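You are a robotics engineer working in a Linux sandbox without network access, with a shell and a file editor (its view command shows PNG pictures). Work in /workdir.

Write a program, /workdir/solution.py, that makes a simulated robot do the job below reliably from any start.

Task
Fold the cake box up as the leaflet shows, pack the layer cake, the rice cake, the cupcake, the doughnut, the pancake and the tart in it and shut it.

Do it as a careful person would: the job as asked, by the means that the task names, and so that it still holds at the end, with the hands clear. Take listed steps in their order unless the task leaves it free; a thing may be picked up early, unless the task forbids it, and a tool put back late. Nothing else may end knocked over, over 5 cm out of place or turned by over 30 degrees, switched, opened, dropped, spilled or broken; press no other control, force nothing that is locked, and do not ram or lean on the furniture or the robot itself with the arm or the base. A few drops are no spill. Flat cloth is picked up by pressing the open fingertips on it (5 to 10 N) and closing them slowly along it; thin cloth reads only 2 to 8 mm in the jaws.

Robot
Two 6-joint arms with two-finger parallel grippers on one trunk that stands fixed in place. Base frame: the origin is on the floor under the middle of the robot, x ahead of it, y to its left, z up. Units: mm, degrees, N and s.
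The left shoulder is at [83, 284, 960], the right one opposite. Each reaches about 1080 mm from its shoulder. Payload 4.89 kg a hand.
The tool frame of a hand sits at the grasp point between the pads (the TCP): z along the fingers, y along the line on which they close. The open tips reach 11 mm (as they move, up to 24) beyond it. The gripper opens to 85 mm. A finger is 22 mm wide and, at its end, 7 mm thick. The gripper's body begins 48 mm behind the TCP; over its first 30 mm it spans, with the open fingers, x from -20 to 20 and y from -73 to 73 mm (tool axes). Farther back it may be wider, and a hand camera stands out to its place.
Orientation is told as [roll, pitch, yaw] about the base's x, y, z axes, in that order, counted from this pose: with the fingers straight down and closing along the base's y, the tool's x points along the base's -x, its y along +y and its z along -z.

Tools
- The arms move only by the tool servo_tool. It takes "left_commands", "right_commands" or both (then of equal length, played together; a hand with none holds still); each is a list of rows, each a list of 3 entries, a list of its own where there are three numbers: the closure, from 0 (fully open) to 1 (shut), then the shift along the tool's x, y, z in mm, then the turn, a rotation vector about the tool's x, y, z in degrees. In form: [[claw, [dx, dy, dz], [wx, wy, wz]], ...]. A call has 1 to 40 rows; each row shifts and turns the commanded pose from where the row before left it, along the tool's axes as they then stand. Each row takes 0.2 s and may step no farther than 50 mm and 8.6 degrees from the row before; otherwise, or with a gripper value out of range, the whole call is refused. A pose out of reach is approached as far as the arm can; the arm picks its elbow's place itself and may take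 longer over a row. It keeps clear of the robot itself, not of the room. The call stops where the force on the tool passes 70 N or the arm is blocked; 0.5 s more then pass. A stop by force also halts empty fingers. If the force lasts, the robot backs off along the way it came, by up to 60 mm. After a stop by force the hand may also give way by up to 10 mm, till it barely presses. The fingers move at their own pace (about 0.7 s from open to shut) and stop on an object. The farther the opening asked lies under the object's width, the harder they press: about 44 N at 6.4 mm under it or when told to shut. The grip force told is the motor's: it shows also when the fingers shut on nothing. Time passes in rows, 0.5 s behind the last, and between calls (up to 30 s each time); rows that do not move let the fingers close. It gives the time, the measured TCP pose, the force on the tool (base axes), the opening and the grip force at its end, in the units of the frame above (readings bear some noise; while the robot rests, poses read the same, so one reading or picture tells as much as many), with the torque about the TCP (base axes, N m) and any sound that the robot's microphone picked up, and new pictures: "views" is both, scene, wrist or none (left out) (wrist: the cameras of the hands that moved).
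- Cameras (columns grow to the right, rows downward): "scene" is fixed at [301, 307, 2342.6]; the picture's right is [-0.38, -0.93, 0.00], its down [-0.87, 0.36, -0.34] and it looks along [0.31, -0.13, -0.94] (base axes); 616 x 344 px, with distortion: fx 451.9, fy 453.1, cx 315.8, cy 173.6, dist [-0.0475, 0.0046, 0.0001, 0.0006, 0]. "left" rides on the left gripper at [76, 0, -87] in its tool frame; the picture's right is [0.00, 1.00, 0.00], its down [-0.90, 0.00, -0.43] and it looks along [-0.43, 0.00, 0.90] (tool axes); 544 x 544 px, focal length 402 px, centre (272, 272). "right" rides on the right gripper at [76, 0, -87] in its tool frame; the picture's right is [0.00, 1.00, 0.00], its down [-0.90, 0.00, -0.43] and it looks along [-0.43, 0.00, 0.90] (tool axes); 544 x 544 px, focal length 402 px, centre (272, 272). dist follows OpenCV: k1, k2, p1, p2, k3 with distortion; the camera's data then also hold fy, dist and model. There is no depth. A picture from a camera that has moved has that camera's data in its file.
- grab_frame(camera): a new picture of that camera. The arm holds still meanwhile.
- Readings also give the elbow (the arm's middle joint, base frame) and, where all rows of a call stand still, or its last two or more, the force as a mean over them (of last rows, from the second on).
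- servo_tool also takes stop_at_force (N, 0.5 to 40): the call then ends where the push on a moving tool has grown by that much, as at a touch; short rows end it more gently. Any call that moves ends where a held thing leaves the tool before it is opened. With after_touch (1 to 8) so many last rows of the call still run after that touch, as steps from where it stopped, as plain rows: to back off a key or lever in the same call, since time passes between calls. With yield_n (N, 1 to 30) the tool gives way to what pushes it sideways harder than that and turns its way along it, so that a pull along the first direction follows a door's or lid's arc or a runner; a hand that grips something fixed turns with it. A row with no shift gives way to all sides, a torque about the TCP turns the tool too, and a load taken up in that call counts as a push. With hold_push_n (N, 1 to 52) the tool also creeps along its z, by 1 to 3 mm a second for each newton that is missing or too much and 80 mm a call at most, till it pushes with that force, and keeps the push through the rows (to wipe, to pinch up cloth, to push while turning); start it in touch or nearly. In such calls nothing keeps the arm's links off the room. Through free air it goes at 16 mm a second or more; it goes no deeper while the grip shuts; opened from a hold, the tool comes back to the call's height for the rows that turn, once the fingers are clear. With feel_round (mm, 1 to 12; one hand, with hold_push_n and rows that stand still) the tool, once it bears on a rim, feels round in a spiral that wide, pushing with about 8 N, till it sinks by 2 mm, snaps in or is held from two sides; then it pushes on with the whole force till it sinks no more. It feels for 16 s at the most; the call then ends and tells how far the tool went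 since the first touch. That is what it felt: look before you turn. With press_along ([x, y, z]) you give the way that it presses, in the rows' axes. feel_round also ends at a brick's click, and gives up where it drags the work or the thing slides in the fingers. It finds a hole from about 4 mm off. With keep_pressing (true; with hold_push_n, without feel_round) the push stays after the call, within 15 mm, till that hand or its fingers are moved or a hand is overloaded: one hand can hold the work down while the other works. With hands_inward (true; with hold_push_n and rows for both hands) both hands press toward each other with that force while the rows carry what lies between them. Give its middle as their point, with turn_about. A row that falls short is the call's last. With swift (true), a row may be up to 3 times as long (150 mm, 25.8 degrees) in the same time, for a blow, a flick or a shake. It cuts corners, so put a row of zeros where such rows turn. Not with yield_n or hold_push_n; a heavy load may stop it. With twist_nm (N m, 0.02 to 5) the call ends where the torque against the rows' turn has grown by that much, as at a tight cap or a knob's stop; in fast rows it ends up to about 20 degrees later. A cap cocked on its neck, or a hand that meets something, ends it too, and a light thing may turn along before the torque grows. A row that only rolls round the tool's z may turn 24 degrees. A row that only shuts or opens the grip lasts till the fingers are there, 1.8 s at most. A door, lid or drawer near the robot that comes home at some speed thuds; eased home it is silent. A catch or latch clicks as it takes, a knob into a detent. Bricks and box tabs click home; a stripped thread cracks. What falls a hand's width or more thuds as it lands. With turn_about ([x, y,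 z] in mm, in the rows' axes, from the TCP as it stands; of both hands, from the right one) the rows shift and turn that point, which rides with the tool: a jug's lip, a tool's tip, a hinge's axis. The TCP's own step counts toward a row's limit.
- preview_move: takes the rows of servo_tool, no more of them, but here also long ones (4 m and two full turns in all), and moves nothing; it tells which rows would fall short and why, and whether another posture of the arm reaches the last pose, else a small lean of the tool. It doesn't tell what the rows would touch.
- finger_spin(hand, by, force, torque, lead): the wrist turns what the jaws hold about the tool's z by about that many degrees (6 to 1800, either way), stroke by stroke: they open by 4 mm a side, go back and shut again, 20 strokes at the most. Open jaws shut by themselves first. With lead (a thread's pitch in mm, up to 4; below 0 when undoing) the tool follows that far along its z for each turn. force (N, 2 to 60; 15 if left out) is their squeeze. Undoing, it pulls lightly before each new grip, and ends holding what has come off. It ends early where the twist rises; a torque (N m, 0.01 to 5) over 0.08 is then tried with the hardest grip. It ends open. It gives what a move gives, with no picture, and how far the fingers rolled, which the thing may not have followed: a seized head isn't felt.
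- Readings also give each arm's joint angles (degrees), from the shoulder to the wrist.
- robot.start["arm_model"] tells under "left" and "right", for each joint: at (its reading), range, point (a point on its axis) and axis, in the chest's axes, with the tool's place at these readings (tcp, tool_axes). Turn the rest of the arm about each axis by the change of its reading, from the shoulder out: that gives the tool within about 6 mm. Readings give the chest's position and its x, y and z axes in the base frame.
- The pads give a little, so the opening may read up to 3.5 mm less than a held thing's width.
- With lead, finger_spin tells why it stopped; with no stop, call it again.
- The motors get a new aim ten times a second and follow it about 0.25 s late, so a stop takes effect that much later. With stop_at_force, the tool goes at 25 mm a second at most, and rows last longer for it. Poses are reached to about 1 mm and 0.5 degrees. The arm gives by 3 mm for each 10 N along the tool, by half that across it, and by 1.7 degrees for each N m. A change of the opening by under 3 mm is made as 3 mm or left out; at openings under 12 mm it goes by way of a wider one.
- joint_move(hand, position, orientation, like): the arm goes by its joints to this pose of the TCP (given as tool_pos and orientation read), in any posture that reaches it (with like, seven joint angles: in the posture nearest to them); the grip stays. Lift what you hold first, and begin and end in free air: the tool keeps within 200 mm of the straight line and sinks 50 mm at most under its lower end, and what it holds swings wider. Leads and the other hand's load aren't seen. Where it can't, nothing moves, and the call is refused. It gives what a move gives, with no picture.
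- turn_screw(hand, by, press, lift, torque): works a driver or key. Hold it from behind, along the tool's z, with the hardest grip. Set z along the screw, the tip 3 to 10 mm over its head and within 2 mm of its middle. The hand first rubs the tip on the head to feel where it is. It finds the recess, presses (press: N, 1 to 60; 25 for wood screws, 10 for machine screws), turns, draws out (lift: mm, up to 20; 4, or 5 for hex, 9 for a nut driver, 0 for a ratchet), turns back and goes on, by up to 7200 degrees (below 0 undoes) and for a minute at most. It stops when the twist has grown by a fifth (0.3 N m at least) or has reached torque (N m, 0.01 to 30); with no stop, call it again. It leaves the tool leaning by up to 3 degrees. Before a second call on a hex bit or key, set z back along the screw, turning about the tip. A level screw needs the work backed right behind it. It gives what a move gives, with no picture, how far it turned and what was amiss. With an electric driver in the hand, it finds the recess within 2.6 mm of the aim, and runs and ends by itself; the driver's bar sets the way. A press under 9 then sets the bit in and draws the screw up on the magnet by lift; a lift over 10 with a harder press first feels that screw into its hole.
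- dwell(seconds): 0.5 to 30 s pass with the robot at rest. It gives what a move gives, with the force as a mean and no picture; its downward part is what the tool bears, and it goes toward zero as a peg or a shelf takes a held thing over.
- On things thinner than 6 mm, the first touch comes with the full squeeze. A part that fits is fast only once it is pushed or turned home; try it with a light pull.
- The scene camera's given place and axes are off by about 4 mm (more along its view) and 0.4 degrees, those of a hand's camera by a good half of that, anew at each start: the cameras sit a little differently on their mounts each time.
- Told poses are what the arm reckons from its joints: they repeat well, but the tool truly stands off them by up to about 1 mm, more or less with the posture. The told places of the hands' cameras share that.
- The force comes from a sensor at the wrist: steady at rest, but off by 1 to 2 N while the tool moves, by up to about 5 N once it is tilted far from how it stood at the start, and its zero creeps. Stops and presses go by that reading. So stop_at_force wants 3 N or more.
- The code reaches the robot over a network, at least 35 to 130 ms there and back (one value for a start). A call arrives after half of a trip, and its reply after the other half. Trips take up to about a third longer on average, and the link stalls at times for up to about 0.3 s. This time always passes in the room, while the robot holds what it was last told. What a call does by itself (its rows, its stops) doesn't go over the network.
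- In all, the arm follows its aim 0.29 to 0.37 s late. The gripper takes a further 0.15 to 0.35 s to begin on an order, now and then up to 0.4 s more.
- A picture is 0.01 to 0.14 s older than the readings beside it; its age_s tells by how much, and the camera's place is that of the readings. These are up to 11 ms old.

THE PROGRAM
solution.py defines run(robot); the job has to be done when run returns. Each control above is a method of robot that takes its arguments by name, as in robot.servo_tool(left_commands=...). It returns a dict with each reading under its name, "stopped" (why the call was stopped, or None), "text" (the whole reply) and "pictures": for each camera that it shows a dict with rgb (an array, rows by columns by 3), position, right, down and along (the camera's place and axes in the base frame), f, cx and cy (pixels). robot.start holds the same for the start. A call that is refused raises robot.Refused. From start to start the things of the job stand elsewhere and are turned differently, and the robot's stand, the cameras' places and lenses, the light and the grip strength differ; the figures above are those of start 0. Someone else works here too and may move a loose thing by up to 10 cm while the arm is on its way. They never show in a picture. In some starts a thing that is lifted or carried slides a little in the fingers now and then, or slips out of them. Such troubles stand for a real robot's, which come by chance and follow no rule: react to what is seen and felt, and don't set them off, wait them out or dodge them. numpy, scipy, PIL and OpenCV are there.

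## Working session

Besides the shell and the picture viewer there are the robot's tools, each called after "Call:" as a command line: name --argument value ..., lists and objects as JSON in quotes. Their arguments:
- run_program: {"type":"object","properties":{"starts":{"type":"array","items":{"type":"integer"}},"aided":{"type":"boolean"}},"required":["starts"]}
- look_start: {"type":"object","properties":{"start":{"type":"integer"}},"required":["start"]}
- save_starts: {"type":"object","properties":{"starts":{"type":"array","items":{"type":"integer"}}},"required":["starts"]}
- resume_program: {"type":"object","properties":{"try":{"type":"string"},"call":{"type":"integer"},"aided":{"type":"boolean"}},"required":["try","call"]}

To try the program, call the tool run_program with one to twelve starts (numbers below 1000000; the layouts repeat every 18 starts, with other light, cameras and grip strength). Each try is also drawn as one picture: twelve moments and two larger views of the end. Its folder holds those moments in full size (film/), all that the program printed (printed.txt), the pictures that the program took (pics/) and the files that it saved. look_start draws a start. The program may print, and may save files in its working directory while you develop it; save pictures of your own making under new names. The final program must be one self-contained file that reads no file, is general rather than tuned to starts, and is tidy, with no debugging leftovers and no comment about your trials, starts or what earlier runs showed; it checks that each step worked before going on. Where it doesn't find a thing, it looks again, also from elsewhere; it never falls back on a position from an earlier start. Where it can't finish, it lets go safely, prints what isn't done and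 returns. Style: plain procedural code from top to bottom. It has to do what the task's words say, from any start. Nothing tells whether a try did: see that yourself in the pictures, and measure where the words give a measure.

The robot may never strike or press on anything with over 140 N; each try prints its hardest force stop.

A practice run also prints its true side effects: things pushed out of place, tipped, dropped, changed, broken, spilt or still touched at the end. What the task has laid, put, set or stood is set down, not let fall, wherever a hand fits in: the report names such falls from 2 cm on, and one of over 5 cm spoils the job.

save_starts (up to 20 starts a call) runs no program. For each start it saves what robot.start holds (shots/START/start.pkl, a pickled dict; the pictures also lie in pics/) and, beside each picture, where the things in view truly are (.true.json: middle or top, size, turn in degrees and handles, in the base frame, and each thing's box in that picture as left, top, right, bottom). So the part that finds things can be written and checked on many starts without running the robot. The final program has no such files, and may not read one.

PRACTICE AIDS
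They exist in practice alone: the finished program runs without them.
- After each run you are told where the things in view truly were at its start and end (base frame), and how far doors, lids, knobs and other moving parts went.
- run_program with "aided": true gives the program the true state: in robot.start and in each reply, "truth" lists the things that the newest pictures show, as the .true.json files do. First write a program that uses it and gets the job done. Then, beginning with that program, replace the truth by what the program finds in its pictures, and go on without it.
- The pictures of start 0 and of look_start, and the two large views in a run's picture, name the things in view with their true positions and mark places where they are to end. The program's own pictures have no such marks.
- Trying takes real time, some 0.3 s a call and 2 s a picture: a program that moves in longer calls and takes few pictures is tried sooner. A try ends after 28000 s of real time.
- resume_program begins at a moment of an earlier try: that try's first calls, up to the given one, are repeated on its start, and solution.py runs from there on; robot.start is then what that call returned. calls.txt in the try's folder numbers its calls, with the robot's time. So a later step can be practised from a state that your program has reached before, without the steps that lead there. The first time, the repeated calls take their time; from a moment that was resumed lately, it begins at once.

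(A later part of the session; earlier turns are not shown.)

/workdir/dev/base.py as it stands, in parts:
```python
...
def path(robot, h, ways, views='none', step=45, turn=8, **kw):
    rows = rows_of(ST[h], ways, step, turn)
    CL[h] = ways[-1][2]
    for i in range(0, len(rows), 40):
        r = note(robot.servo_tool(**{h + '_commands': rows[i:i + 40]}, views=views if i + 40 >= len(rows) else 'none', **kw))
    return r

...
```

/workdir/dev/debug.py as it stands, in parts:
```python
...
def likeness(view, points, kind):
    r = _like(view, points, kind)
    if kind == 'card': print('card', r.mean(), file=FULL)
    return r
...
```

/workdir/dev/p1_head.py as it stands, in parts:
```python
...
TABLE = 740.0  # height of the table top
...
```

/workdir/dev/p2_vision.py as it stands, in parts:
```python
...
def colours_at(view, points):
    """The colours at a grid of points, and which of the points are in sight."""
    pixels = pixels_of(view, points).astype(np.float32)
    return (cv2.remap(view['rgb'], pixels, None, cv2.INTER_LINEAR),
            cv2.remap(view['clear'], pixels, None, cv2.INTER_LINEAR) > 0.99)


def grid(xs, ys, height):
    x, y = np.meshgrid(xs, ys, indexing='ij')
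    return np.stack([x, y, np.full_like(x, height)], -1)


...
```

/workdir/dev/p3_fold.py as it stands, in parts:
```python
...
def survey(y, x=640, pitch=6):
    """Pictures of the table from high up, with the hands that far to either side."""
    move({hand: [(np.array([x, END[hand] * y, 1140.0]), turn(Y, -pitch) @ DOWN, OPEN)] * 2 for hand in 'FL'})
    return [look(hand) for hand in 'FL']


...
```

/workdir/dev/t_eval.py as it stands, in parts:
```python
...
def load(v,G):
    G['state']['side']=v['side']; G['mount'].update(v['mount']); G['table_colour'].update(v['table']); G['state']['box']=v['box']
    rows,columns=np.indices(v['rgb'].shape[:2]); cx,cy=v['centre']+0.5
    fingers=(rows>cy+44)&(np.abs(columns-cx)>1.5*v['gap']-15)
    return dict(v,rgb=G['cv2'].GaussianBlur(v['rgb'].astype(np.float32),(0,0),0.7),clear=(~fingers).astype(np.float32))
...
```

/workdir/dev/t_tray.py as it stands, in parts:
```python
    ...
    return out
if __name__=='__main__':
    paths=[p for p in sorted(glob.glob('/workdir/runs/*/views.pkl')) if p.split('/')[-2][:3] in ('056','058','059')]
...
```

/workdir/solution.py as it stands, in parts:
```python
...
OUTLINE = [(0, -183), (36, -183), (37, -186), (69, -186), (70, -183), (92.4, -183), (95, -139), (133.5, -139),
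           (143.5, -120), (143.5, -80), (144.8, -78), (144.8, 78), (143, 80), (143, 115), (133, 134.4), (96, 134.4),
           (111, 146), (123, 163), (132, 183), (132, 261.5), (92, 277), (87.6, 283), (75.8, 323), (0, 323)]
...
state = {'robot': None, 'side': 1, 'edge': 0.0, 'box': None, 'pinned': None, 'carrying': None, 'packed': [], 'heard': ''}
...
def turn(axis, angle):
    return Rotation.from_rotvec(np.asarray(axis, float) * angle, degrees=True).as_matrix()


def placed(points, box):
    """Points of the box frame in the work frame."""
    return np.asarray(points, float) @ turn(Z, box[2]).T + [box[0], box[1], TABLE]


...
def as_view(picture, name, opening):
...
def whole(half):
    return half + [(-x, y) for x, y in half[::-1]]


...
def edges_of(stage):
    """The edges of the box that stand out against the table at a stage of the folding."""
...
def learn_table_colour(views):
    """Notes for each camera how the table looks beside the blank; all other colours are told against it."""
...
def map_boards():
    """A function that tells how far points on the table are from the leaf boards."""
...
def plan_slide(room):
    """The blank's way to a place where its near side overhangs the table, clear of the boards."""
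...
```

View /workdir/view_a.png

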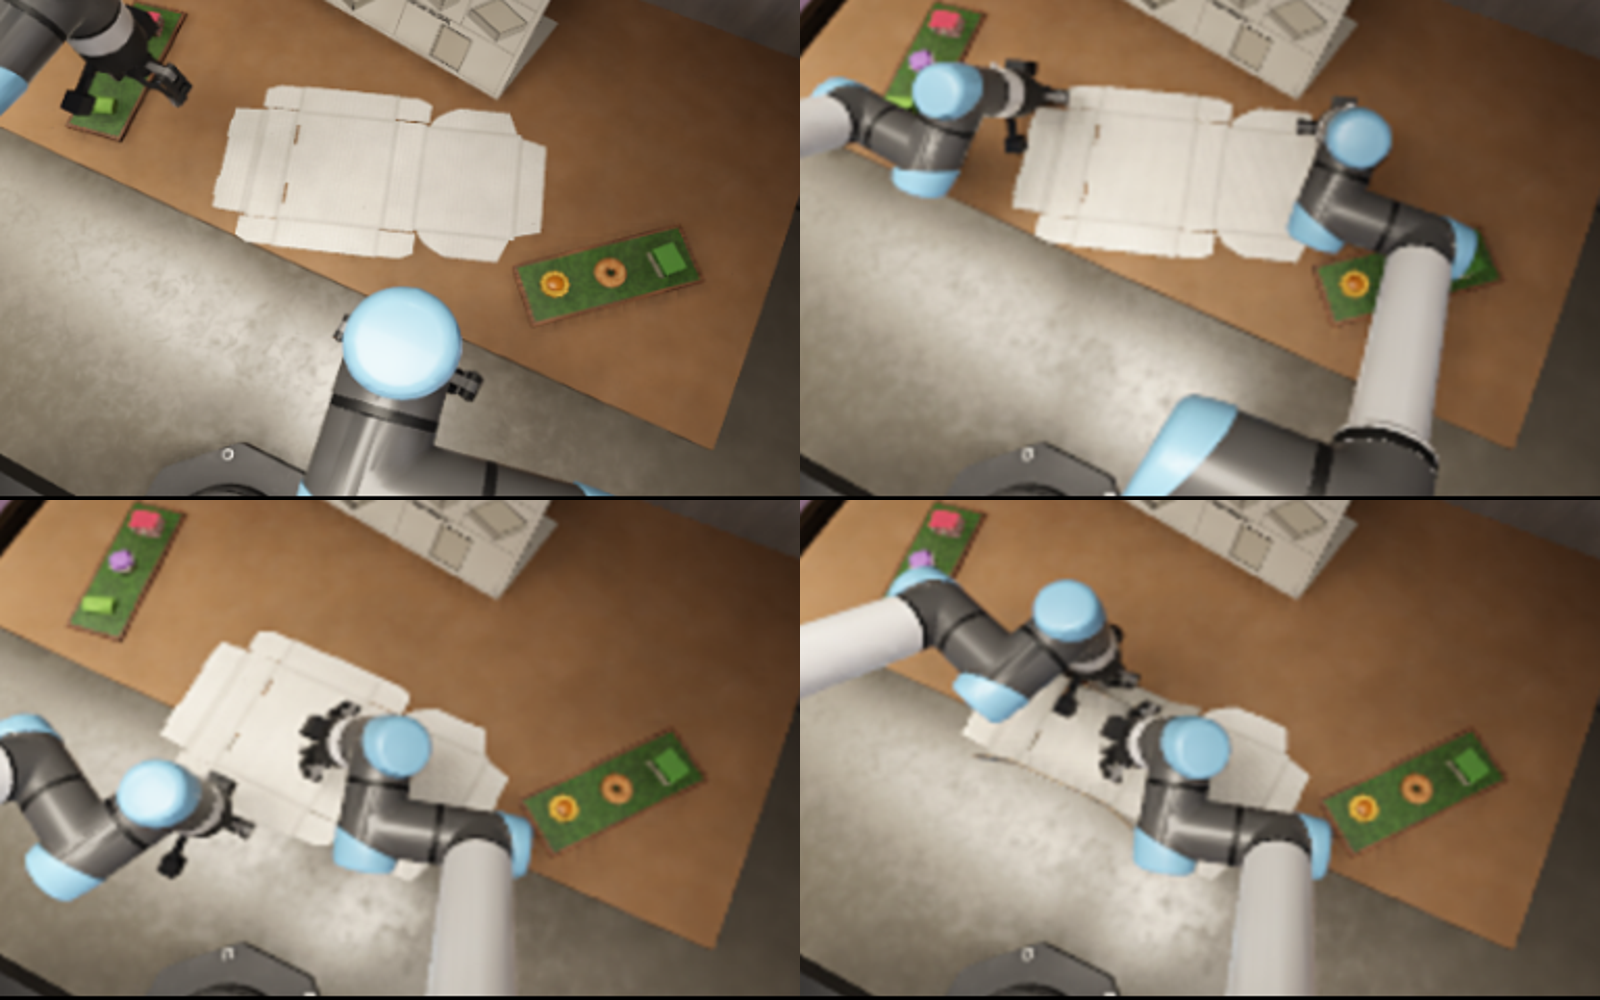

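View /workdir/view_strip.png

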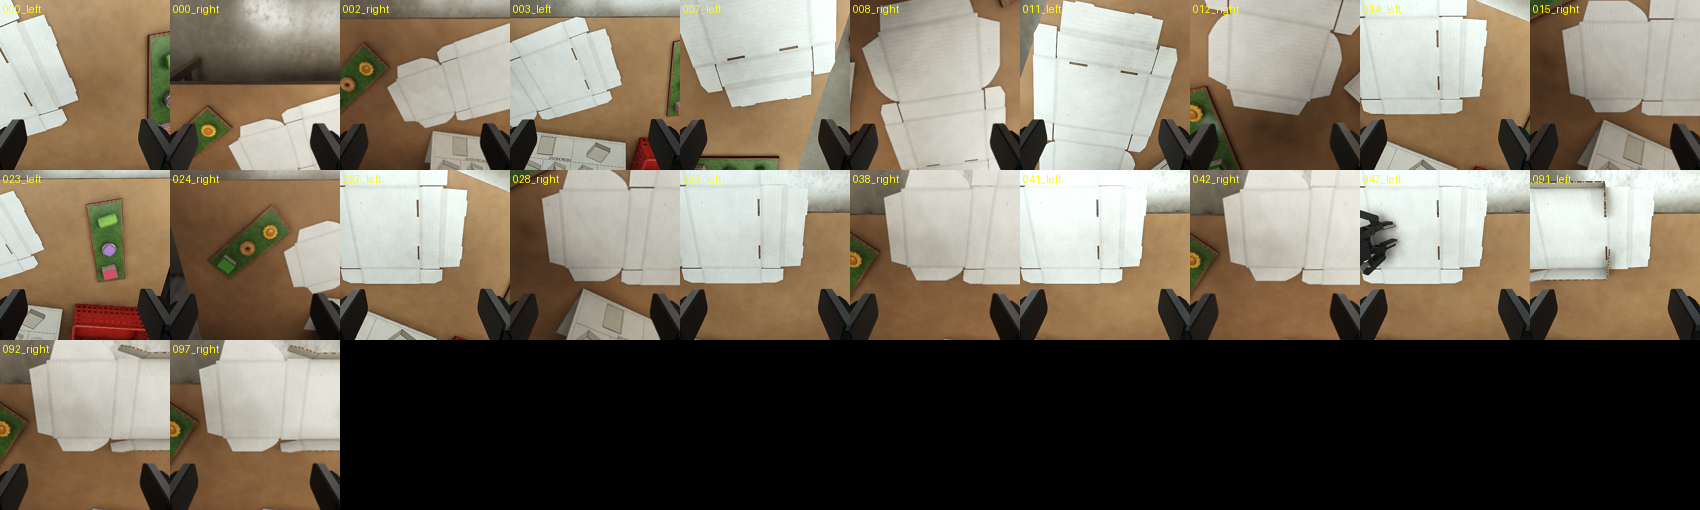

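```bash
cd /workdir && ls dev shots | head -100; cat dev/lay.py; python3 - <<'E'
import json,glob
for f in glob.glob('shots/15/pics/*.true.json'):
    d=json.load(open(f))
    for t in (d if isinstance(d,list) else d.get('things',d)):
        if 'board' in t.get('name',''): print(f,t)
E
cat runs/081_start159/pics/024_right.json; cat dev/mk.sh; cat dev/debug.py
```

```text
dev:
base.py
data.py
debug.py
exp_grip.py
exp_grip2.py
exp_grip3.py
exp_grip4.py
exp_grip5.py
geom.py
handrect.py
lay.py
lg.sh
lib.py
mk.sh
montage.py
p1_head.py
p2_vision.py
p3_fold.py
p4_pack.py
p5_run.py
rect.py
res.py
run1.py
steps.py
strip.py
t_blank.py
t_cake.py
t_cake2.py
t_col.py
t_edge.py
t_eval.py
t_eval2.py
t_nb.py
t_out.py
t_plan.py
t_plan2.py
t_reach.py
t_reach2.py
t_reach3.py
t_set.py
t_show.py
t_tray.py
views.py

shots:
0
1
10
11
12
13
14
15
16
17
18
19
2
20
21
22
23
24
25
26
27
28
29
3
30
31
32
33
34
35
36
37
4
5
6
7
8
9
import json,pickle,numpy as np,cv2
ims=[]
for i in range(18):
    T={t['name']:t for t in json.load(open(f'shots/{i}/pics/000_scene.true.json'))['things']}
    for c in ['left','right']:
        for t in json.load(open(f'shots/{i}/pics/000_{c}.true.json'))['things']: T.setdefault(t['name'],t)
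    p=pickle.load(open(f'shots/{i}/start.pkl','rb'))['pictures']['scene']
    s=1 if abs(T['cake box']['yaw'])<90 else -1
    xs=np.arange(1200,480,-3.);ys=np.arange(800,-800,-3.)
    Y,X=np.meshgrid(ys,xs)
    d=np.stack([X,Y*s,0*X+740],-1)-p['position'];z=d@p['along'];a=d@p['right']/z;b=d@p['down']/z
    r2=a*a+b*b;k=p.get('dist',np.zeros(5));g=1+k[0]*r2+k[1]*r2*r2
    im=cv2.remap(p['rgb'],(a*g*p['f']+p['cx']-.5).astype('f4'),(b*g*p.get('fy',p['f'])+p['cy']-.5).astype('f4'),cv2.INTER_LINEAR)
    cv2.line(im,(0,200),(533,200),(0,255,0),1);cv2.putText(im,str(i),(5,20),0,0.7,(255,255,0),2)
    ims.append(im)
    o=[]
    for m,e in (('cupcake','layer cake'),('doughnut','tart')):
        c=np.array(T[m]['centre'][:2]);u=np.array(T[e]['centre'][:2])-c;u/=np.linalg.norm(u);v=np.array([-u[1],u[0]])
        P=np.array([c+u*a+v*b for a in np.linspace(-135,135,28) for b in (-50,50)]);P[:,1]*=s
        Q=P[P[:,0]<700+150]
        o.append((round(P[np.abs(P[:,1]).argmin(),1]),round(Q[np.abs(Q[:,1]).argmin(),1]) if len(Q) else None))
    o.sort()
    print(i,s,T['cake box']['centre'][0],T['cake box']['centre'][1]*s,(s*T['cake box']['yaw']+90)%180-90,o)
cv2.imwrite('/tmp/a.png',np.vstack([np.hstack(ims[i:i+3]) for i in range(0,18,3)])[...,::-1])
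shots/15/pics/000_scene.true.json {'name': 'leaf board', 'centre': [785.0, -401.0, 745.0], 'size': [100.0, 270.0, 10.0], 'yaw': 40.0, 'tilt': 0, 'foot_top_z': [740.0, 750.0], 'box': [405, 101, 444, 180]}
shots/15/pics/000_right.true.json {'name': 'leaf board', 'centre': [785.0, -401.0, 745.0], 'size': [100.0, 270.0, 10.0], 'yaw': 40.0, 'tilt': 0, 'foot_top_z': [740.0, 750.0], 'box': [76, 90, 370, 356]}
shots/15/pics/000_left.true.json {'name': 'leaf board', 'centre': [785.0, -401.0, 745.0], 'size': [100.0, 270.0, 10.0], 'yaw': 40.0, 'tilt': 0, 'foot_top_z': [740.0, 750.0]}
{"position": [576.1, -379.7, 1218.8], "right": [0.004, 1.0, 0.0006], "down": [0.8544, -0.0037, 0.5196], "along": [0.5196, -0.0016, -0.8544], "f": 401.7, "cx": 272.0, "cy": 272.0, "age_s": 0.05}#!/bin/bash
# mk.sh [extra files...] : builds solution.py from the parts; without extras the lines tagged DEBUG are left out
cd /workdir
if [ $# -eq 0 ]; then cat dev/p[0-9]_*.py | grep -v '# DEBUG$' > solution.py; else cat dev/p[0-9]_*.py "$@" > solution.py; fi
(cd /tmp; python3 -c "exec(open(\"/workdir/solution.py\").read())") && wc -l solution.py


# ======== development aids ========
import pickle, traceback
np.set_printoptions(precision=1, suppress=True, linewidth=200)
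TR = {}
LOG = open('log.txt', 'w')
FULL = open('trace.txt', 'w')
_note = note
def note(reply):
    for t in reply.get('truth') or []:
        TR[t['name'].replace('cake box ', '')] = t
    state['last'] = reply
    for l in reply['text'].split('\n'):
        if not l.startswith(('stopped in row', 'left_', 'right_', 'clock', 'chest', 'left joints', 'right joints', 'taken', 'stops so far')) or (l.startswith('stopped') and 'as was asked' not in l and 'left the tool' not in l):
            print('   !', l[:200], file=FULL)
    _note(reply)
    if state['box'] is not None and 'clock' in reply and asked:
        who = [f.name for f in traceback.extract_stack()[-7:-1] if f.name not in ('g', 'move', 'go', 'run', 'resumed')][-2:]
        print(state['calls'], reply['clock'], '/'.join(w[:10] for w in who), true_box(), *['%s%s%s g%.1f/%.1f' % (h, tip_of(h), force_on(h), gap[h], squeeze[h]) for h in 'FL'], angles(), file=LOG, flush=True)
    return reply

def true_box():
    b = TR.get('cake box')
    return np.array([b['centre'][0], b['centre'][1] * state['side'], (state['side'] * b['yaw'] + 90) % 180 - 90], float) if b else np.zeros(3)

def angles():
    sh = lambda n: ''.join(w[0] for w in n.split()[2:])
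    return ' '.join('%s=%.0f' % (sh(t['name']), t['now']) for t in sorted(state['last'].get('truth') or [], key=lambda t: t['name']) if 'now' in t and abs(t['now']) > 1.5)

QUIET = set()
def traced(name, text=None, grab=None):
    f = globals()[name]
    def g(*a, **k):
        r = f(*a, **k)
        if grab and TR:
            note(state['robot'].grab_frame(camera=grab))
        print('%s #%d' % (name[:9], state['calls']), text(r, *a, **k) if text else '', file=FULL, flush=True)
        return r
    globals()[name] = g

def staged(name):
    f = globals()[name]
    def g(*a, **k):
        r = f(*a, **k)
        print('STATE after', name, 'call', state['calls'], 't', state['last'].get('clock'), repr(dict(side=state['side'], edge=round(float(state['edge'] or 0), 1), box=np.round(state['box'], 1).tolist(), mount={k: np.round(v, 2).tolist() for k, v in mount.items()}, table={k: np.round(v).tolist() for k, v in table_colour.items()})), file=open('states.txt', 'a'))
        return r
    globals()[name] = g

VIEWS = []
_look = look
def look(hand):
    v = _look(hand)
    VIEWS.append(dict({k: x for k, x in v.items() if k not in ('rgb', 'clear')}, rgb=state['last']['pictures'][arm(hand)]['rgb'], gap=gap[hand], side=state['side'], truth=dict(TR), box=state['box'], mount=dict(mount), table=dict(table_colour), by=[f.name for f in traceback.extract_stack()[-7:-1] if f.name != 'g']))
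    return v

_fit = fit_box
def fit_box(*a, **k):
    r = _fit(*a, **k)
    state['share'] = r[1]
    state['fit'] = r[0]
    return r

class Counted:
    def __init__(self, robot): self.robot = robot; state['calls'] = 0
    def __getattr__(self, name):
        f = getattr(self.robot, name)
        if not callable(f) or name == 'Refused': return f
        def g(**k):
            state['calls'] += 1
            return f(**k)
        return g

traced('calibrate', lambda r: '%s %.2f L%s R%s' % (state['box'] - true_box(), state['share'], mount['left'], mount['right']))
traced('feel_table_edge', lambda r: '%.1f' % state['edge'])
traced('locate', lambda r, stage: '%s %s err%s %.2f %s' % (stage, state['box'], state['box'] - true_box(), state['share'], angles() if stage != 'tray' or not state.get('tray') else '', ) + str(state.update(tray=stage == 'tray') or ''))
traced('hold', lambda r, h, *a: '%s shift%s %.2f' % (h, state['fit'] - state['box'], state['share']))
traced('pry_up', lambda r, h, hinge, *a: 'miss%s low%.1f' % (r[0] - hinge, r[1]))
traced('bore', lambda r, *a: '%.1f %s' % (r, angles()))
traced('press_tabs_home', lambda r: angles())
traced('pinch_front', lambda r: '%.1f %s %s' % (gap['F'], force_on('F'), angles()))
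def cake_err(r, name):
    t = TR.get(name)
    if r is None or not t: return str(r)
    return '%s err%s yaw%.0f' % (r, r[:2] - np.array(t['centre'][:2]) * [1, state['side']], (r[2] - state['side'] * t['yaw'] + 90) % 180 - 90)
_spot = spot_cake
def spot_cake(views, name, xs, ys, **k):
    r = _spot(views, name, xs, ys, **k)
    if len(xs) <= 261 and xs[1] - xs[0] < 1.5: print('  seen', name[:5], cake_err(r, name), '%.2f' % state['score'], file=FULL)
    state['spot'] = r
    return r
traced('pick', lambda r, hand, name, *a: '%s %s %s gap%.1f sq%.1f' % (name, hand, r and (r[0][0], r[1][0][2].round(1)), gap[hand], squeeze[hand]))
traced('pack_cake', lambda r, name, *a: '%s true%s' % (name, name in TR and (in_box(np.array(TR[name]['centre']) * [1, state['side'], 1]) - [*state['packed'][-1][:2], 0], TR[name]['tilt'], TR[name]['yaw'])))
def true_places():
    b = true_box()
    return ' '.join('%s%s' % (n[:3], (turn(Z, -b[2]) @ (np.array(TR[n]['centre']) * [1, state['side'], 1] - [b[0], b[1], TABLE])).round(0)) for n in CAKES)
traced('pack_cakes', lambda r: true_places())
traced('holding', lambda r, hand, *a: '%s sq%.1f gap%.1f' % (r, squeeze[hand], gap[hand]))
_like = likeness
def likeness(view, points, kind):
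    r = _like(view, points, kind)
    if kind == 'card': print('card', r.mean(), file=FULL)
    return r
traced('set_down', lambda r, hand, *a: '%s %s' % (r, tip_of(hand)))
traced('lid_is_shut', lambda r: '%s %s %s' % (r, state['lid'], angles()))
traced('tip_lid_over', lambda r: angles())
traced('tuck_flap', lambda r: angles())
traced('withdraw', lambda r: angles())
for name in ('slide_blank', 'fold_sides_and_ears', 'lock_front', 'crease_wings_and_flap', 'raise_lid', 'push_onto_table', 'pack_cakes'):
    if name in globals(): staged(name)

def restore(robot, d, calls=0):
    state['calls'] = calls
    state.update(robot=robot, side=d['side'], edge=d['edge'], box=np.array(d['box']))
    mount.update({k: np.array(v) for k, v in d['mount'].items()})
    table_colour.update({k: np.array(v, np.float32) for k, v in d['table'].items()})
    take_stock(robot.dwell(seconds=0.5))

_run = run
def run(robot):
    try:
        (resumed if 'resumed' in globals() else _run)(Counted(robot))
    except Stuck as e:
        print('STUCK', e, [f.name for f in traceback.extract_tb(e.__traceback__) if f.name != 'g'][2:], angles(), tip_of('F'), tip_of('L'))
    finally:
        pickle.dump(VIEWS, open('views.pkl', 'wb'))
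```

```bash
cd /workdir && cat dev/t_plan2.py | head -60; cat > dev/t_slide.py <<'E'
import sys, json, glob, os, numpy as np, cv2
from PIL import Image
src=open('/workdir/solution.py').read()
exec(src)
def view_of(path, side):
    d=json.load(open(path[:-4]+'.json'))
    p={k:(np.array(v) if isinstance(v,list) else v) for k,v in d.items()}
    p['rgb']=np.array(Image.open(path).convert('RGB'))
    return as_view(p, 'left' if 'left' in path else 'right', 85)
def truth(i):
    T=[]
    for c in ('scene','left','right'):
        T+=json.load(open(f'/workdir/shots/{i}/pics/000_{c}.true.json'))['things']
    box=[t for t in T if t['name']=='cake box'][0]
    boards={tuple(t['centre']):t for t in T if t['name']=='leaf board'}
    return box,list(boards.values())
def true_room(boards, side):
    def f(P):
        out=[]
        for b in boards:
            q=(P[:,:2]*[1,side]-b['centre'][:2])@turn(Z,b['yaw'])[:2,:2]
            d=np.abs(q)-np.array(b['size'][:2])/2
            out.append(np.linalg.norm(np.maximum(d,0),axis=1)+np.minimum(d.max(1),0))
        return np.min(out,0)
    return f
def load(run, n):
    box,boards=truth(n%18)
    side=1 if abs(box['yaw'])<90 else -1
    state['side']=side
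    state['box']=np.array([box['centre'][0],side*box['centre'][1],(side*box['yaw']+90)%180-90])
    state['edge']={2:655,10:655,8:695}.get(n%18,600)
    pics=sorted((p for p in glob.glob(f'/workdir/runs/{run}_start{n}/pics/*.png') if 'scene' not in p),key=lambda p:(int(os.path.basename(p).split('_')[0]),p))
    views=[view_of(p,side) for p in pics[:12]]
    learn_table_colour(views[4:10])
    globals()['survey']=lambda *a: views[10:12]
    return boards,side
if __name__=='__main__':
  for run,ns in (('080',range(145,157)),('081',range(157,169))):
    for n in ns:
        boards,side=load(run,n)
        room=map_boards(); tr=true_room(boards,side)
        way=plan_slide(room)
        rim=edges_of('flat')[0]
        corners=np.array([(x,y,0) for x,y in whole(OUTLINE)]); rim=np.vstack([rim,corners])
        seen=[room(placed(rim,b)).min() for b in way]; real=[tr(placed(rim,b)).min() for b in way]
        print(n,n%18,len(boards),way[0].round(),way[-1].round(),'seen min %.0f true min %.0f at %d/%d start %.0f end %.0f'%(min(seen),min(real),np.argmin(real),len(way),real[0],real[-1]))
E
python3 dev/t_slide.py
```

```text
import sys,glob,re,ast; sys.path.insert(0,'dev')
from data import load
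exec(open('solution.py').read())
B={}
for f in sorted(glob.glob('/workdir/runs/0[56]*/states.txt')):
    n=int(re.search(r'start(\d+)',f).group(1))
    for l in open(f):
        if 'push_onto_table' in l:
            d=ast.literal_eval(l[l.index('{'):]); B[n%18]=d
for n in range(18):
    s,T=load(n); side=B[n]['side']; state['box']=np.array(B[n]['box']); state['packed']=[]
    waiting.clear()
    waiting.update({name: np.array([T[name]['centre'][0], side*T[name]['centre'][1], (side*T[name]['yaw'])%180 if CAKES[name][0]>CAKES[name][1] else 0]) for name in CAKES})
    plan=plan_berths(waiting); out=[]
    for name in CAKES:
        spot=waiting.pop(name); hand,berth=plan[name]
        frame,axes,across,place=plan_grasp(hand,name,spot,berth)
        out.append('%s%s y%3.0f a%-2.0f w%.0f x%3.0f r%2.0f'%(name[:3],hand,frame[2],np.degrees(np.arcsin(axes[0,2])),across,place[0],finger_room(frame,across)))
        if n==0:
            sp=np.append(placed(place,state['box'])[:2],90 if CAKES[name][0]>CAKES[name][1] else 0)
            g=plan_grasp(hand,name,sp,berth); print('   repick',name,g[0][2].round(),g[2],finger_room(g[0],g[2]).round(1))
        state['packed'].append(place)
    print('%2d'%n,'|'.join(out))
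145 1 1 [ 784. -136.   11.] [642. -50.   0.] seen min 45 true min 39 at 0/17 start 39 end 174
146 2 2 [ 838. -115.   26.] [ 697. -115.    0.] seen min 29 true min 28 at 6/15 start 31 end 29Traceback (most recent call last):
  File "/workdir/dev/t_slide.py", line 45, in <module>
    seen=[room(placed(rim,b)).min() for b in way]; real=[tr(placed(rim,b)).min() for b in way]
                                                         ~~^^^^^^^^^^^^^^^
  File "/workdir/dev/t_slide.py", line 24, in f
    return np.min(out,0)
           ~~~~~~^^^^^^^
    return _wrapreduction(a, np.minimum, 'min', axis, None, out,
                          keepdims=keepdims, initial=initial, where=where)
    return ufunc.reduce(obj, axis, dtype, out, **passkwargs)
           ~~~~~~~~~~~~^^^^^^^^^^^^^^^^^^^^^^^^^^^^^^^^^^^^^
ValueError: zero-size array to reduction operation minimum which has no identity
```

```bash
cd /workdir && python3 - <<'E'
s=open('dev/t_slide.py').read()
s=s.replace("""    boards={tuple(t['centre']):t for t in T if t['name']=='leaf board'}
""","""    boards={t['name']:dict(centre=t['centre'],yaw=t['yaw']+5,size=[100,270]) for t in T if t['name'] in ('cupcake','doughnut')}
""")
open('dev/t_slide.py','w').write(s)
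E
python3 dev/t_slide.py
```

```text
145 1 2 [ 784. -136.   11.] [642. -50.   0.] seen min 45 true min 21 at 14/17 start 39 end 24
146 2 2 [ 838. -115.   26.] [ 697. -115.    0.] seen min 29 true min 28 at 6/15 start 31 end 29
147 3 2 [738.  48.   4.] [642. -50.   0.] seen min 77 true min 41 at 0/14 start 41 end 117
148 4 2 [738. -53.   9.] [642. -50.   0.] seen min 59 true min 27 at 0/10 start 27 end 68
149 5 2 [ 788. -121.   10.] [642. -55.   0.] seen min 34 true min 33 at 16/17 start 49 end 33
150 6 2 [767.  -5. -19.] [642. -50.  -0.] seen min 9 true min 2 at 2/14 start 7 end 58
151 7 2 [763. -57. -21.] [642. -50.   0.] seen min 19 true min 13 at 0/13 start 13 end 33
152 8 2 [846. -41.  24.] [737. -50.   0.] seen min 50 true min 10 at 10/13 start 25 end 14
153 9 2 [801.  -7.  22.] [642. -50.   0.] seen min 26 true min 19 at 0/17 start 19 end 103
154 10 2 [794.  93.  23.] [697. -10.   0.] seen min 36 true min 39 at 14/15 start 83 end 39
155 11 2 [819. -74.   5.] [642. -50.   0.] seen min 24 true min 1 at 0/18 start 1 end 61
156 12 2 [768. -37.  -1.] [642. -50.   0.] seen min 44 true min 39 at 10/13 start 51 end 40
157 13 2 [810. 118.   5.] [642. -50.   0.] seen min 71 true min 37 at 19/24 start 100 end 41
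158 14 2 [ 818. -131.   10.] [642. -50.   0.] seen min 25 true min 19 at 0/20 start 19 end 100
159 15 2 [772. -45. -19.] [642. -50.   0.] seen min 108 true min -12 at 4/14 start 20 end 6
160 16 2 [822. -41.   7.] [642. -50.   0.] seen min 38 true min 34 at 0/19 start 34 end 141
161 17 2 [831. -92.   4.] [642. -50.   0.] seen min 72 true min 68 at 11/20 start 79 end 101
162 0 2 [842.   8.  17.] [642. -50.   0.] seen min 15 true min 13 at 5/21 start 18 end 50
163 1 2 [ 784. -136.   11.] [642. -50.   0.] seen min 36 true min 21 at 14/17 start 39 end 24
164 2 2 [ 838. -115.   26.] [ 697. -115.    0.] seen min 29 true min 28 at 6/15 start 31 end 29
165 3 2 [738.  48.   4.] [642. -50.   0.] seen min 47 true min 41 at 0/14 start 41 end 117
166 4 2 [738. -53.   9.] [642. -50.   0.] seen min 33 true min 27 at 0/10 start 27 end 68
167 5 2 [ 788. -121.   10.] [642. -50.   0.] seen min 33 true min 28 at 16/17 start 49 end 28
168 6 2 [767.  -5. -19.] [642. -50.   0.] seen min 16 true min -4 at 1/14 start 7 end 58
```

```bash
cd /workdir && cat > dev/t_slide2.py <<'E'
exec(open('/workdir/dev/t_slide.py').read().split("if __name__")[0])
tiles=[]
for run,n in (('081',159),('080',152),('080',148),('081',157),('080',145),('081',168)):
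    boards,side=load(run,n)
    xs, ys = np.arange(450, 1150, 3.0), np.arange(-750, 750, 3.0)
    views=survey(0)
    g=grid(xs,ys,TABLE+10)
    rgb=np.zeros(g.shape); m=np.zeros(g.shape[:2])
    for v,keep in zip(views,(g[...,1]*(1 if pose_sign(v) else 1)<0,)*2) if False else zip(views,[None]*2):
        c,clear=colours_at(v,g); half=(g[...,1]*v['position'][1]>0)
        rgb[half]=(c*np.where(clear,1,0.5)[...,None])[half]
        m+=likeness(v,g,'leaf')>0
    over=rgb.copy(); over[m>0]=(255,0,255)
    tiles.append(np.hstack([rgb,over]))
Image.fromarray(np.vstack(tiles).astype(np.uint8)).save('/workdir/view_a.png')
E
python3 dev/t_slide2.py
```

```text
(no output)
```

View /workdir/view_a.png

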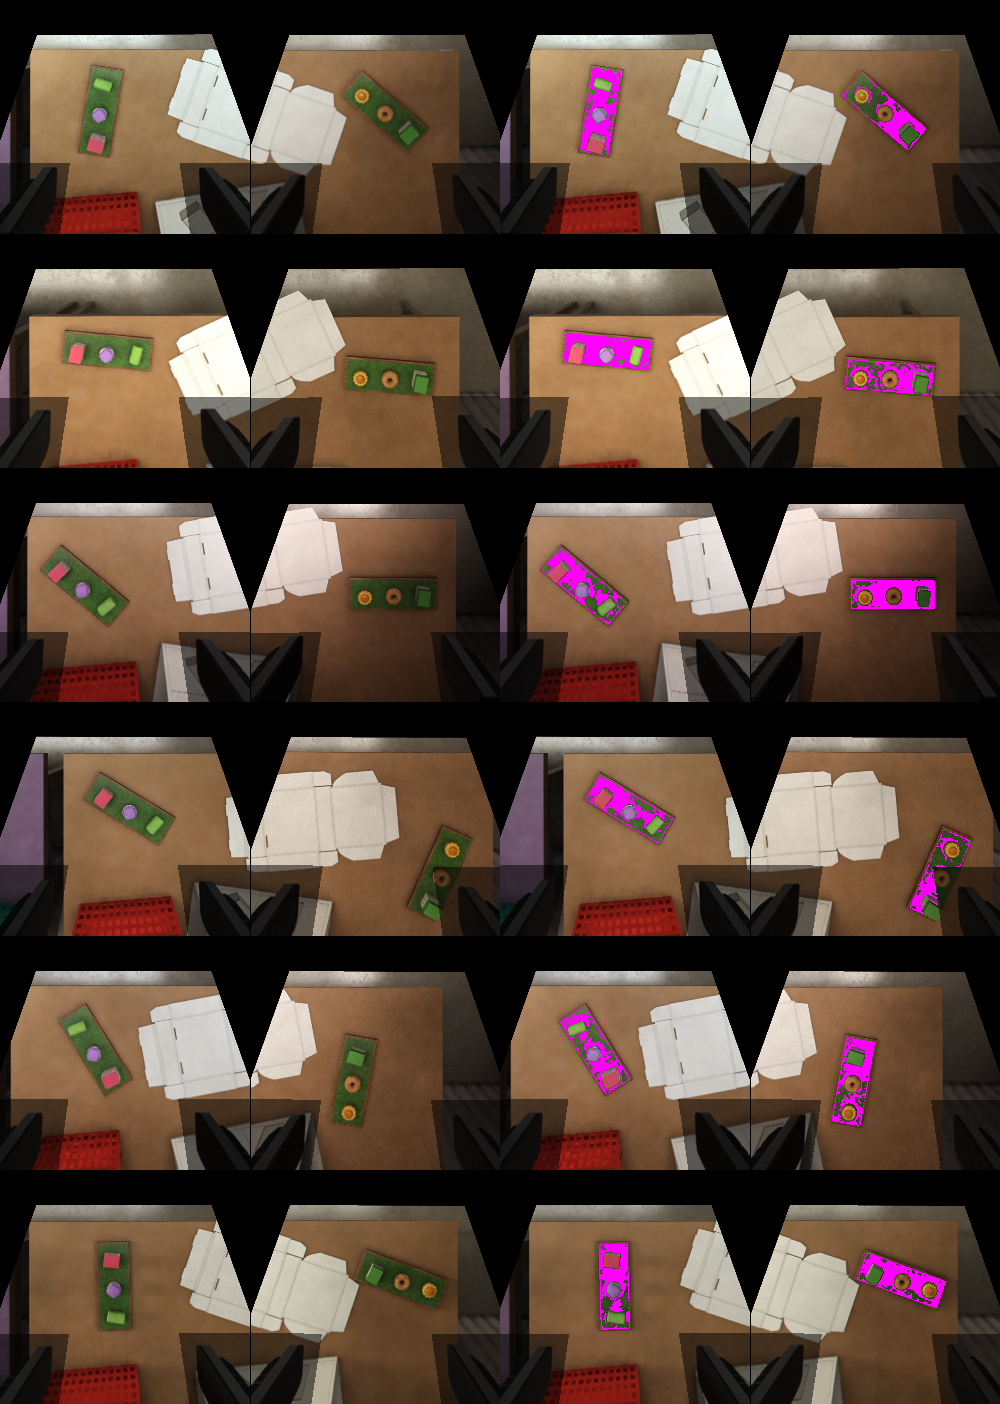

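```bash
cd /workdir && grep -n "def map_boards" -A 32 dev/p3_fold.py | head -50; cat > dev/t_slide3.py <<'E'
exec(open('/workdir/dev/t_slide.py').read().split("if __name__")[0])
if len(sys.argv)>1: exec(open(sys.argv[1]).read())
from collections import defaultdict
res=defaultdict(list)
for d in sorted(glob.glob('/workdir/runs/0[678]*_start1[0-9][0-9]')):
    run,n=os.path.basename(d).split('_start'); n=int(n)
    if run not in ('065','070','071','075','080','081'): continue
    boards,side=load(run,n)
    room=map_boards(); tr=true_room(boards,side)
    way=plan_slide(room)
    rim=np.vstack([edges_of('flat')[0],np.array([(x,y,0) for x,y in whole(OUTLINE)])])
    seen=np.array([room(placed(rim,b)).min() for b in way]); real=np.array([tr(placed(rim,b)).min() for b in way])
    near=real<60
    err=(seen-real)[near] if near.any() else np.zeros(1)
    straight=way[0]+(way[-1]-way[0])*np.linspace(0,1,len(way))[:,None]
    bend=(way-straight)[np.abs(way-straight).sum(1).argmax()]
    res[n%18].append('[y%4.0f b%3.0f,%2.0f min%3.0f e%3.0f..%-3.0f]'%(way[-1][1],bend[1],bend[2],real[1:].min(),err.min(),err.max()))
    res[n%18,'s']=real[0]
for k in range(18): print('%2d s%3.0f'%(k,res[k,'s']),*res[k])
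E
cat > /tmp/alt1.py <<'E'
def map_boards():
    xs, ys = np.arange(450, 1150, 4.0), np.arange(-750, 750, 4.0)
    leaf = sum(likeness(view, grid(xs, ys, TABLE + 10), green) > 0
               for view in survey(380, 660) for green in ('leaf', 'rice cake', 'pancake'))
    leaf = cv2.morphologyEx((leaf > 0).astype(np.uint8), cv2.MORPH_OPEN, np.ones((3, 3)))
    leaf[xs < state['edge']] = 0
    distance = 4 * distance_transform_edt(leaf == 0) - 6
    return lambda points: map_coordinates(distance, [(points[:, 0] - xs[0]) / 4, (points[:, 1] - ys[0]) / 4],
                                          order=1, mode='nearest')
E
(python3 dev/t_slide3.py > /tmp/o0.txt & python3 dev/t_slide3.py /tmp/alt1.py > /tmp/o1.txt; wait); cat /tmp/o0.txt; echo; cat /tmp/o1.txt
```

```text
50:def map_boards():
51-    """A function that tells how far points on the table are from the leaf boards."""
52-    xs, ys = np.arange(450, 1150, 4.0), np.arange(-750, 750, 4.0)
53-    leaf = sum(likeness(view, grid(xs, ys, TABLE + 10), 'leaf') > 0 for view in survey(380, 660))
54-    leaf = cv2.morphologyEx((leaf > 0).astype(np.uint8), cv2.MORPH_OPEN, np.ones((3, 3)))
55-    leaf[xs < state['edge']] = 0
56-    distance = 4 * distance_transform_edt(leaf == 0) - 6
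57-    return lambda points: map_coordinates(distance, [(points[:, 0] - xs[0]) / 4, (points[:, 1] - ys[0]) / 4],
58-                                          order=1, mode='nearest')
59-
60-
61-def plan_slide(room):
62-    """The blank's way to a place where its near side overhangs the table, clear of the boards."""
63-    start, rim = state['box'], edges_of('flat')[0][::3]
64-    working = np.vstack([rim, [(0, 360, 0)]])
65-    goals = [np.array([state['edge'] + 42, y, 0]) for y in range(-220, 140, 5)]
66-    goal = max(goals, key=lambda box: min(room(placed(working, box)).min(), 35) - 0.1 * abs(box[1] + 50))
67-    count = int(max(np.linalg.norm(goal[:2] - start[:2]) / 10, abs(goal[2] - start[2]) / 2, 2))
68-    share = np.linspace(0, 1, count + 1)[:, None]
69-    bends = [np.array([0, y, yaw]) for y in range(-40, 41, 10) for yaw in (-8, -4, 0, 4, 8)]
70-    way = lambda bend: start + (goal - start) * share + bend * sin(180 * share)
71-    clearance = lambda bend: sum(min(room(placed(rim, box)).min(), 12) for box in way(bend))
72-    return way(max(bends, key=lambda bend: clearance(bend) - 0.05 * np.abs(bend).sum()))
73-
74-
75-def slide_blank(room):
76-    """Pushes the blank along with a fingertip in a notch of its outline at either end."""
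77-    for attempt in range(5):
78-        locate('flat')
79-        way = plan_slide(room)
80-        if (np.abs(way[-1] - way[0]) < [7, 20, 2.5]).all():
81-            return
82-        notch, off, axes = {}, {}, {}
 0 s 18 [y -50 b  0, 0 min 13 e  1..37 ] [y -50 b  0, 0 min 13 e -2..11 ] [y -50 b  0, 0 min 13 e  5..13 ] [y -50 b  0, 0 min 13 e -1..12 ]
 1 s 39 [y -60 b  0, 0 min 28 e  1..7  ] [y -50 b  0, 0 min 21 e  3..13 ] [y -50 b  0, 0 min 21 e  3..29 ] [y -50 b  0, 0 min 21 e  3..24 ]
 2 s 31 [y -75 b  0, 0 min 11 e 19..30 ] [y -75 b  0, 0 min 11 e 18..33 ] [y-115 b  0, 0 min 28 e  1..3  ] [y-115 b  0, 0 min 28 e  1..5  ]
 3 s 41 [y -50 b  0, 0 min 50 e -2..-2 ] [y -50 b  0, 0 min 50 e  0..0  ] [y -50 b  0, 0 min 50 e 36..36 ] [y -50 b  0, 0 min 50 e  6..6  ]
 4 s 27 [y -50 b  0, 0 min 31 e  6..6  ] [y -50 b  0, 0 min 31 e  4..6  ] [y -50 b  0, 0 min 31 e 29..32 ] [y -50 b  0, 0 min 31 e  6..6  ]
 5 s 49 [y -50 b  0, 0 min 28 e 25..45 ] [y -50 b  0, 0 min 28 e 25..47 ] [y -55 b  0, 0 min 33 e -3..14 ] [y -55 b  0, 0 min 33 e -0..2  ] [y -50 b  0, 0 min 28 e  4..6  ]
 6 s  7 [y -50 b  0, 0 min -4 e  3..15 ] [y -50 b-10,-8 min  2 e  3..8  ] [y -50 b-10,-8 min  2 e -0..8  ] [y -50 b  0, 0 min -4 e  3..35 ]
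 7 s 13 [y -50 b  0, 0 min 14 e  6..8  ] [y -50 b  0, 0 min 14 e  2..4  ] [y -50 b  0, 0 min 14 e  4..11 ]
 8 s 25 [y -70 b  0, 0 min 19 e  3..8  ] [y -50 b  0, 0 min 10 e 27..51 ] [y -50 b  0, 0 min 10 e 27..55 ]
 9 s 19 [y -50 b  0, 0 min 23 e  7..8  ] [y -50 b  0, 0 min 23 e  3..4  ] [y -50 b  0, 0 min 23 e  7..8  ]
10 s 83 [y -15 b  0, 0 min 34 e  1..2  ] [y -15 b  0, 0 min 34 e  1..2  ] [y -15 b  0, 0 min 34 e  5..6  ] [y -10 b  0, 0 min 39 e -3..-3 ]
11 s  1 [y -50 b  0, 8 min  8 e  1..15 ] [y -50 b  0, 0 min  4 e  7..41 ] [y -50 b  0, 8 min  8 e  2..6  ] [y -50 b  0, 0 min  4 e -1..25 ]
12 s 51 [y -50 b  0, 0 min 39 e  2..5  ] [y -50 b  0, 0 min 39 e  2..4  ] [y -50 b  0, 0 min 39 e  1..5  ] [y -50 b  0, 0 min 39 e -0..8  ]
13 s100 [y -50 b  0, 0 min 37 e  0..14 ] [y -50 b  0, 0 min 37 e  1..10 ] [y -50 b  0, 0 min 37 e -3..25 ] [y -50 b  0, 0 min 37 e 27..57 ]
14 s 19 [y -50 b  0, 0 min 26 e  6..10 ] [y -50 b  0, 0 min 26 e 11..25 ] [y -50 b  0, 0 min 26 e  6..10 ] [y -50 b  0, 0 min 26 e  5..8  ]
15 s 20 [y -80 b  0,-8 min  1 e -1..14 ] [y -80 b-10,-4 min  2 e  2..11 ] [y -80 b  0,-8 min  1 e  1..14 ] [y -85 b-10,-4 min  4 e -2..6  ] [y -50 b  0, 0 min-12 e 88..134]
16 s 34 [y -50 b  0, 0 min 35 e 42..49 ] [y -50 b  0, 0 min 35 e 37..45 ] [y -50 b  0, 0 min 35 e  4..5  ] [y -50 b  0, 0 min 35 e  1..3  ]
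17 s 79 [y -50 b  0, 0 min 68 e  0..0  ] [y -50 b  0, 0 min 68 e  0..0  ] [y -50 b  0, 0 min 68 e  0..0  ] [y -50 b  0, 0 min 68 e  0..0  ] [y -50 b  0, 0 min 68 e  0..0  ]

 0 s 18 [y -50 b  0, 0 min 13 e  0..2  ] [y -50 b  0, 0 min 13 e -2..5  ] [y -50 b  0, 0 min 13 e  5..10 ] [y -50 b  0, 0 min 13 e -1..6  ]
 1 s 39 [y -60 b  0, 0 min 28 e  1..7  ] [y -50 b  0, 0 min 21 e  3..11 ] [y -50 b  0, 0 min 21 e  3..11 ] [y -50 b  0, 0 min 21 e  3..14 ]
 2 s 31 [y-120 b  0, 0 min 29 e -1..3  ] [y-115 b  0, 0 min 28 e  2..6  ] [y-115 b  0, 0 min 28 e  1..3  ] [y-115 b  0, 0 min 28 e  1..5  ]
 3 s 41 [y -50 b  0, 0 min 50 e -2..-2 ] [y -50 b  0, 0 min 50 e -1..-0 ] [y -50 b  0, 0 min 50 e  3..3  ] [y -50 b  0, 0 min 50 e  6..6  ]
 4 s 27 [y -50 b  0, 0 min 31 e  6..6  ] [y -50 b  0, 0 min 31 e  4..6  ] [y -50 b  0, 0 min 31 e  2..3  ] [y -50 b  0, 0 min 31 e  6..6  ]
 5 s 49 [y -55 b  0, 0 min 33 e  1..3  ] [y -55 b  0, 0 min 33 e  1..3  ] [y -60 b  0, 0 min 37 e -4..-2 ] [y -55 b  0, 0 min 33 e -0..2  ] [y -50 b  0, 0 min 28 e  4..6  ]
 6 s  7 [y -50 b-10,-8 min  2 e  3..9  ] [y -50 b-10,-8 min  2 e  3..8  ] [y -50 b-10,-8 min  2 e -0..8  ] [y -50 b-10,-8 min  2 e  1..8  ]
 7 s 13 [y -50 b  0, 0 min 14 e  6..8  ] [y -50 b  0, 0 min 14 e  2..4  ] [y -50 b  0, 0 min 14 e  4..8  ]
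 8 s 25 [y -70 b  0, 0 min 19 e  3..8  ] [y -70 b  0, 0 min 19 e  2..8  ] [y -70 b  0, 0 min 19 e  3..8  ]
 9 s 19 [y -50 b  0, 0 min 23 e  5..6  ] [y -50 b  0, 0 min 23 e  2..3  ] [y -50 b  0, 0 min 23 e  2..3  ]
10 s 83 [y -15 b  0, 0 min 34 e  1..2  ] [y -15 b  0, 0 min 34 e  1..2  ] [y -15 b  0, 0 min 34 e  5..6  ] [y -10 b  0, 0 min 39 e -3..-3 ]
11 s  1 [y -50 b  0, 8 min  8 e  1..2  ] [y -50 b-10, 8 min  9 e  0..2  ] [y -50 b  0, 8 min  8 e  2..4  ] [y -50 b-20, 8 min 11 e -3..-1 ]
12 s 51 [y -50 b  0, 0 min 39 e  2..5  ] [y -50 b  0, 0 min 39 e  2..4  ] [y -50 b  0, 0 min 39 e  1..5  ] [y -50 b  0, 0 min 39 e -2..1  ]
13 s100 [y -50 b  0, 0 min 37 e  0..14 ] [y -50 b  0, 0 min 37 e  1..10 ] [y -50 b  0, 0 min 37 e -4..6  ] [y -50 b  0, 0 min 37 e  1..7  ]
14 s 19 [y -50 b  0, 0 min 26 e  6..10 ] [y -50 b  0, 0 min 26 e  5..9  ] [y -50 b  0, 0 min 26 e  6..10 ] [y -50 b  0, 0 min 26 e  5..8  ]
15 s 20 [y -80 b-10,-4 min  2 e -1..10 ] [y -80 b-10,-4 min  2 e  2..11 ] [y -80 b-10,-4 min  2 e  0..10 ] [y -85 b-10,-4 min  4 e -2..6  ] [y -75 b-10, 0 min -0 e  3..14 ]
16 s 34 [y -50 b  0, 0 min 35 e  4..7  ] [y -50 b  0, 0 min 35 e  4..7  ] [y -50 b  0, 0 min 35 e  4..5  ] [y -50 b  0, 0 min 35 e  1..3  ]
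17 s 79 [y -50 b  0, 0 min 68 e  0..0  ] [y -50 b  0, 0 min 68 e  0..0  ] [y -50 b  0, 0 min 68 e  0..0  ] [y -50 b  0, 0 min 68 e  0..0  ] [y -50 b  0, 0 min 68 e  0..0  ]
```

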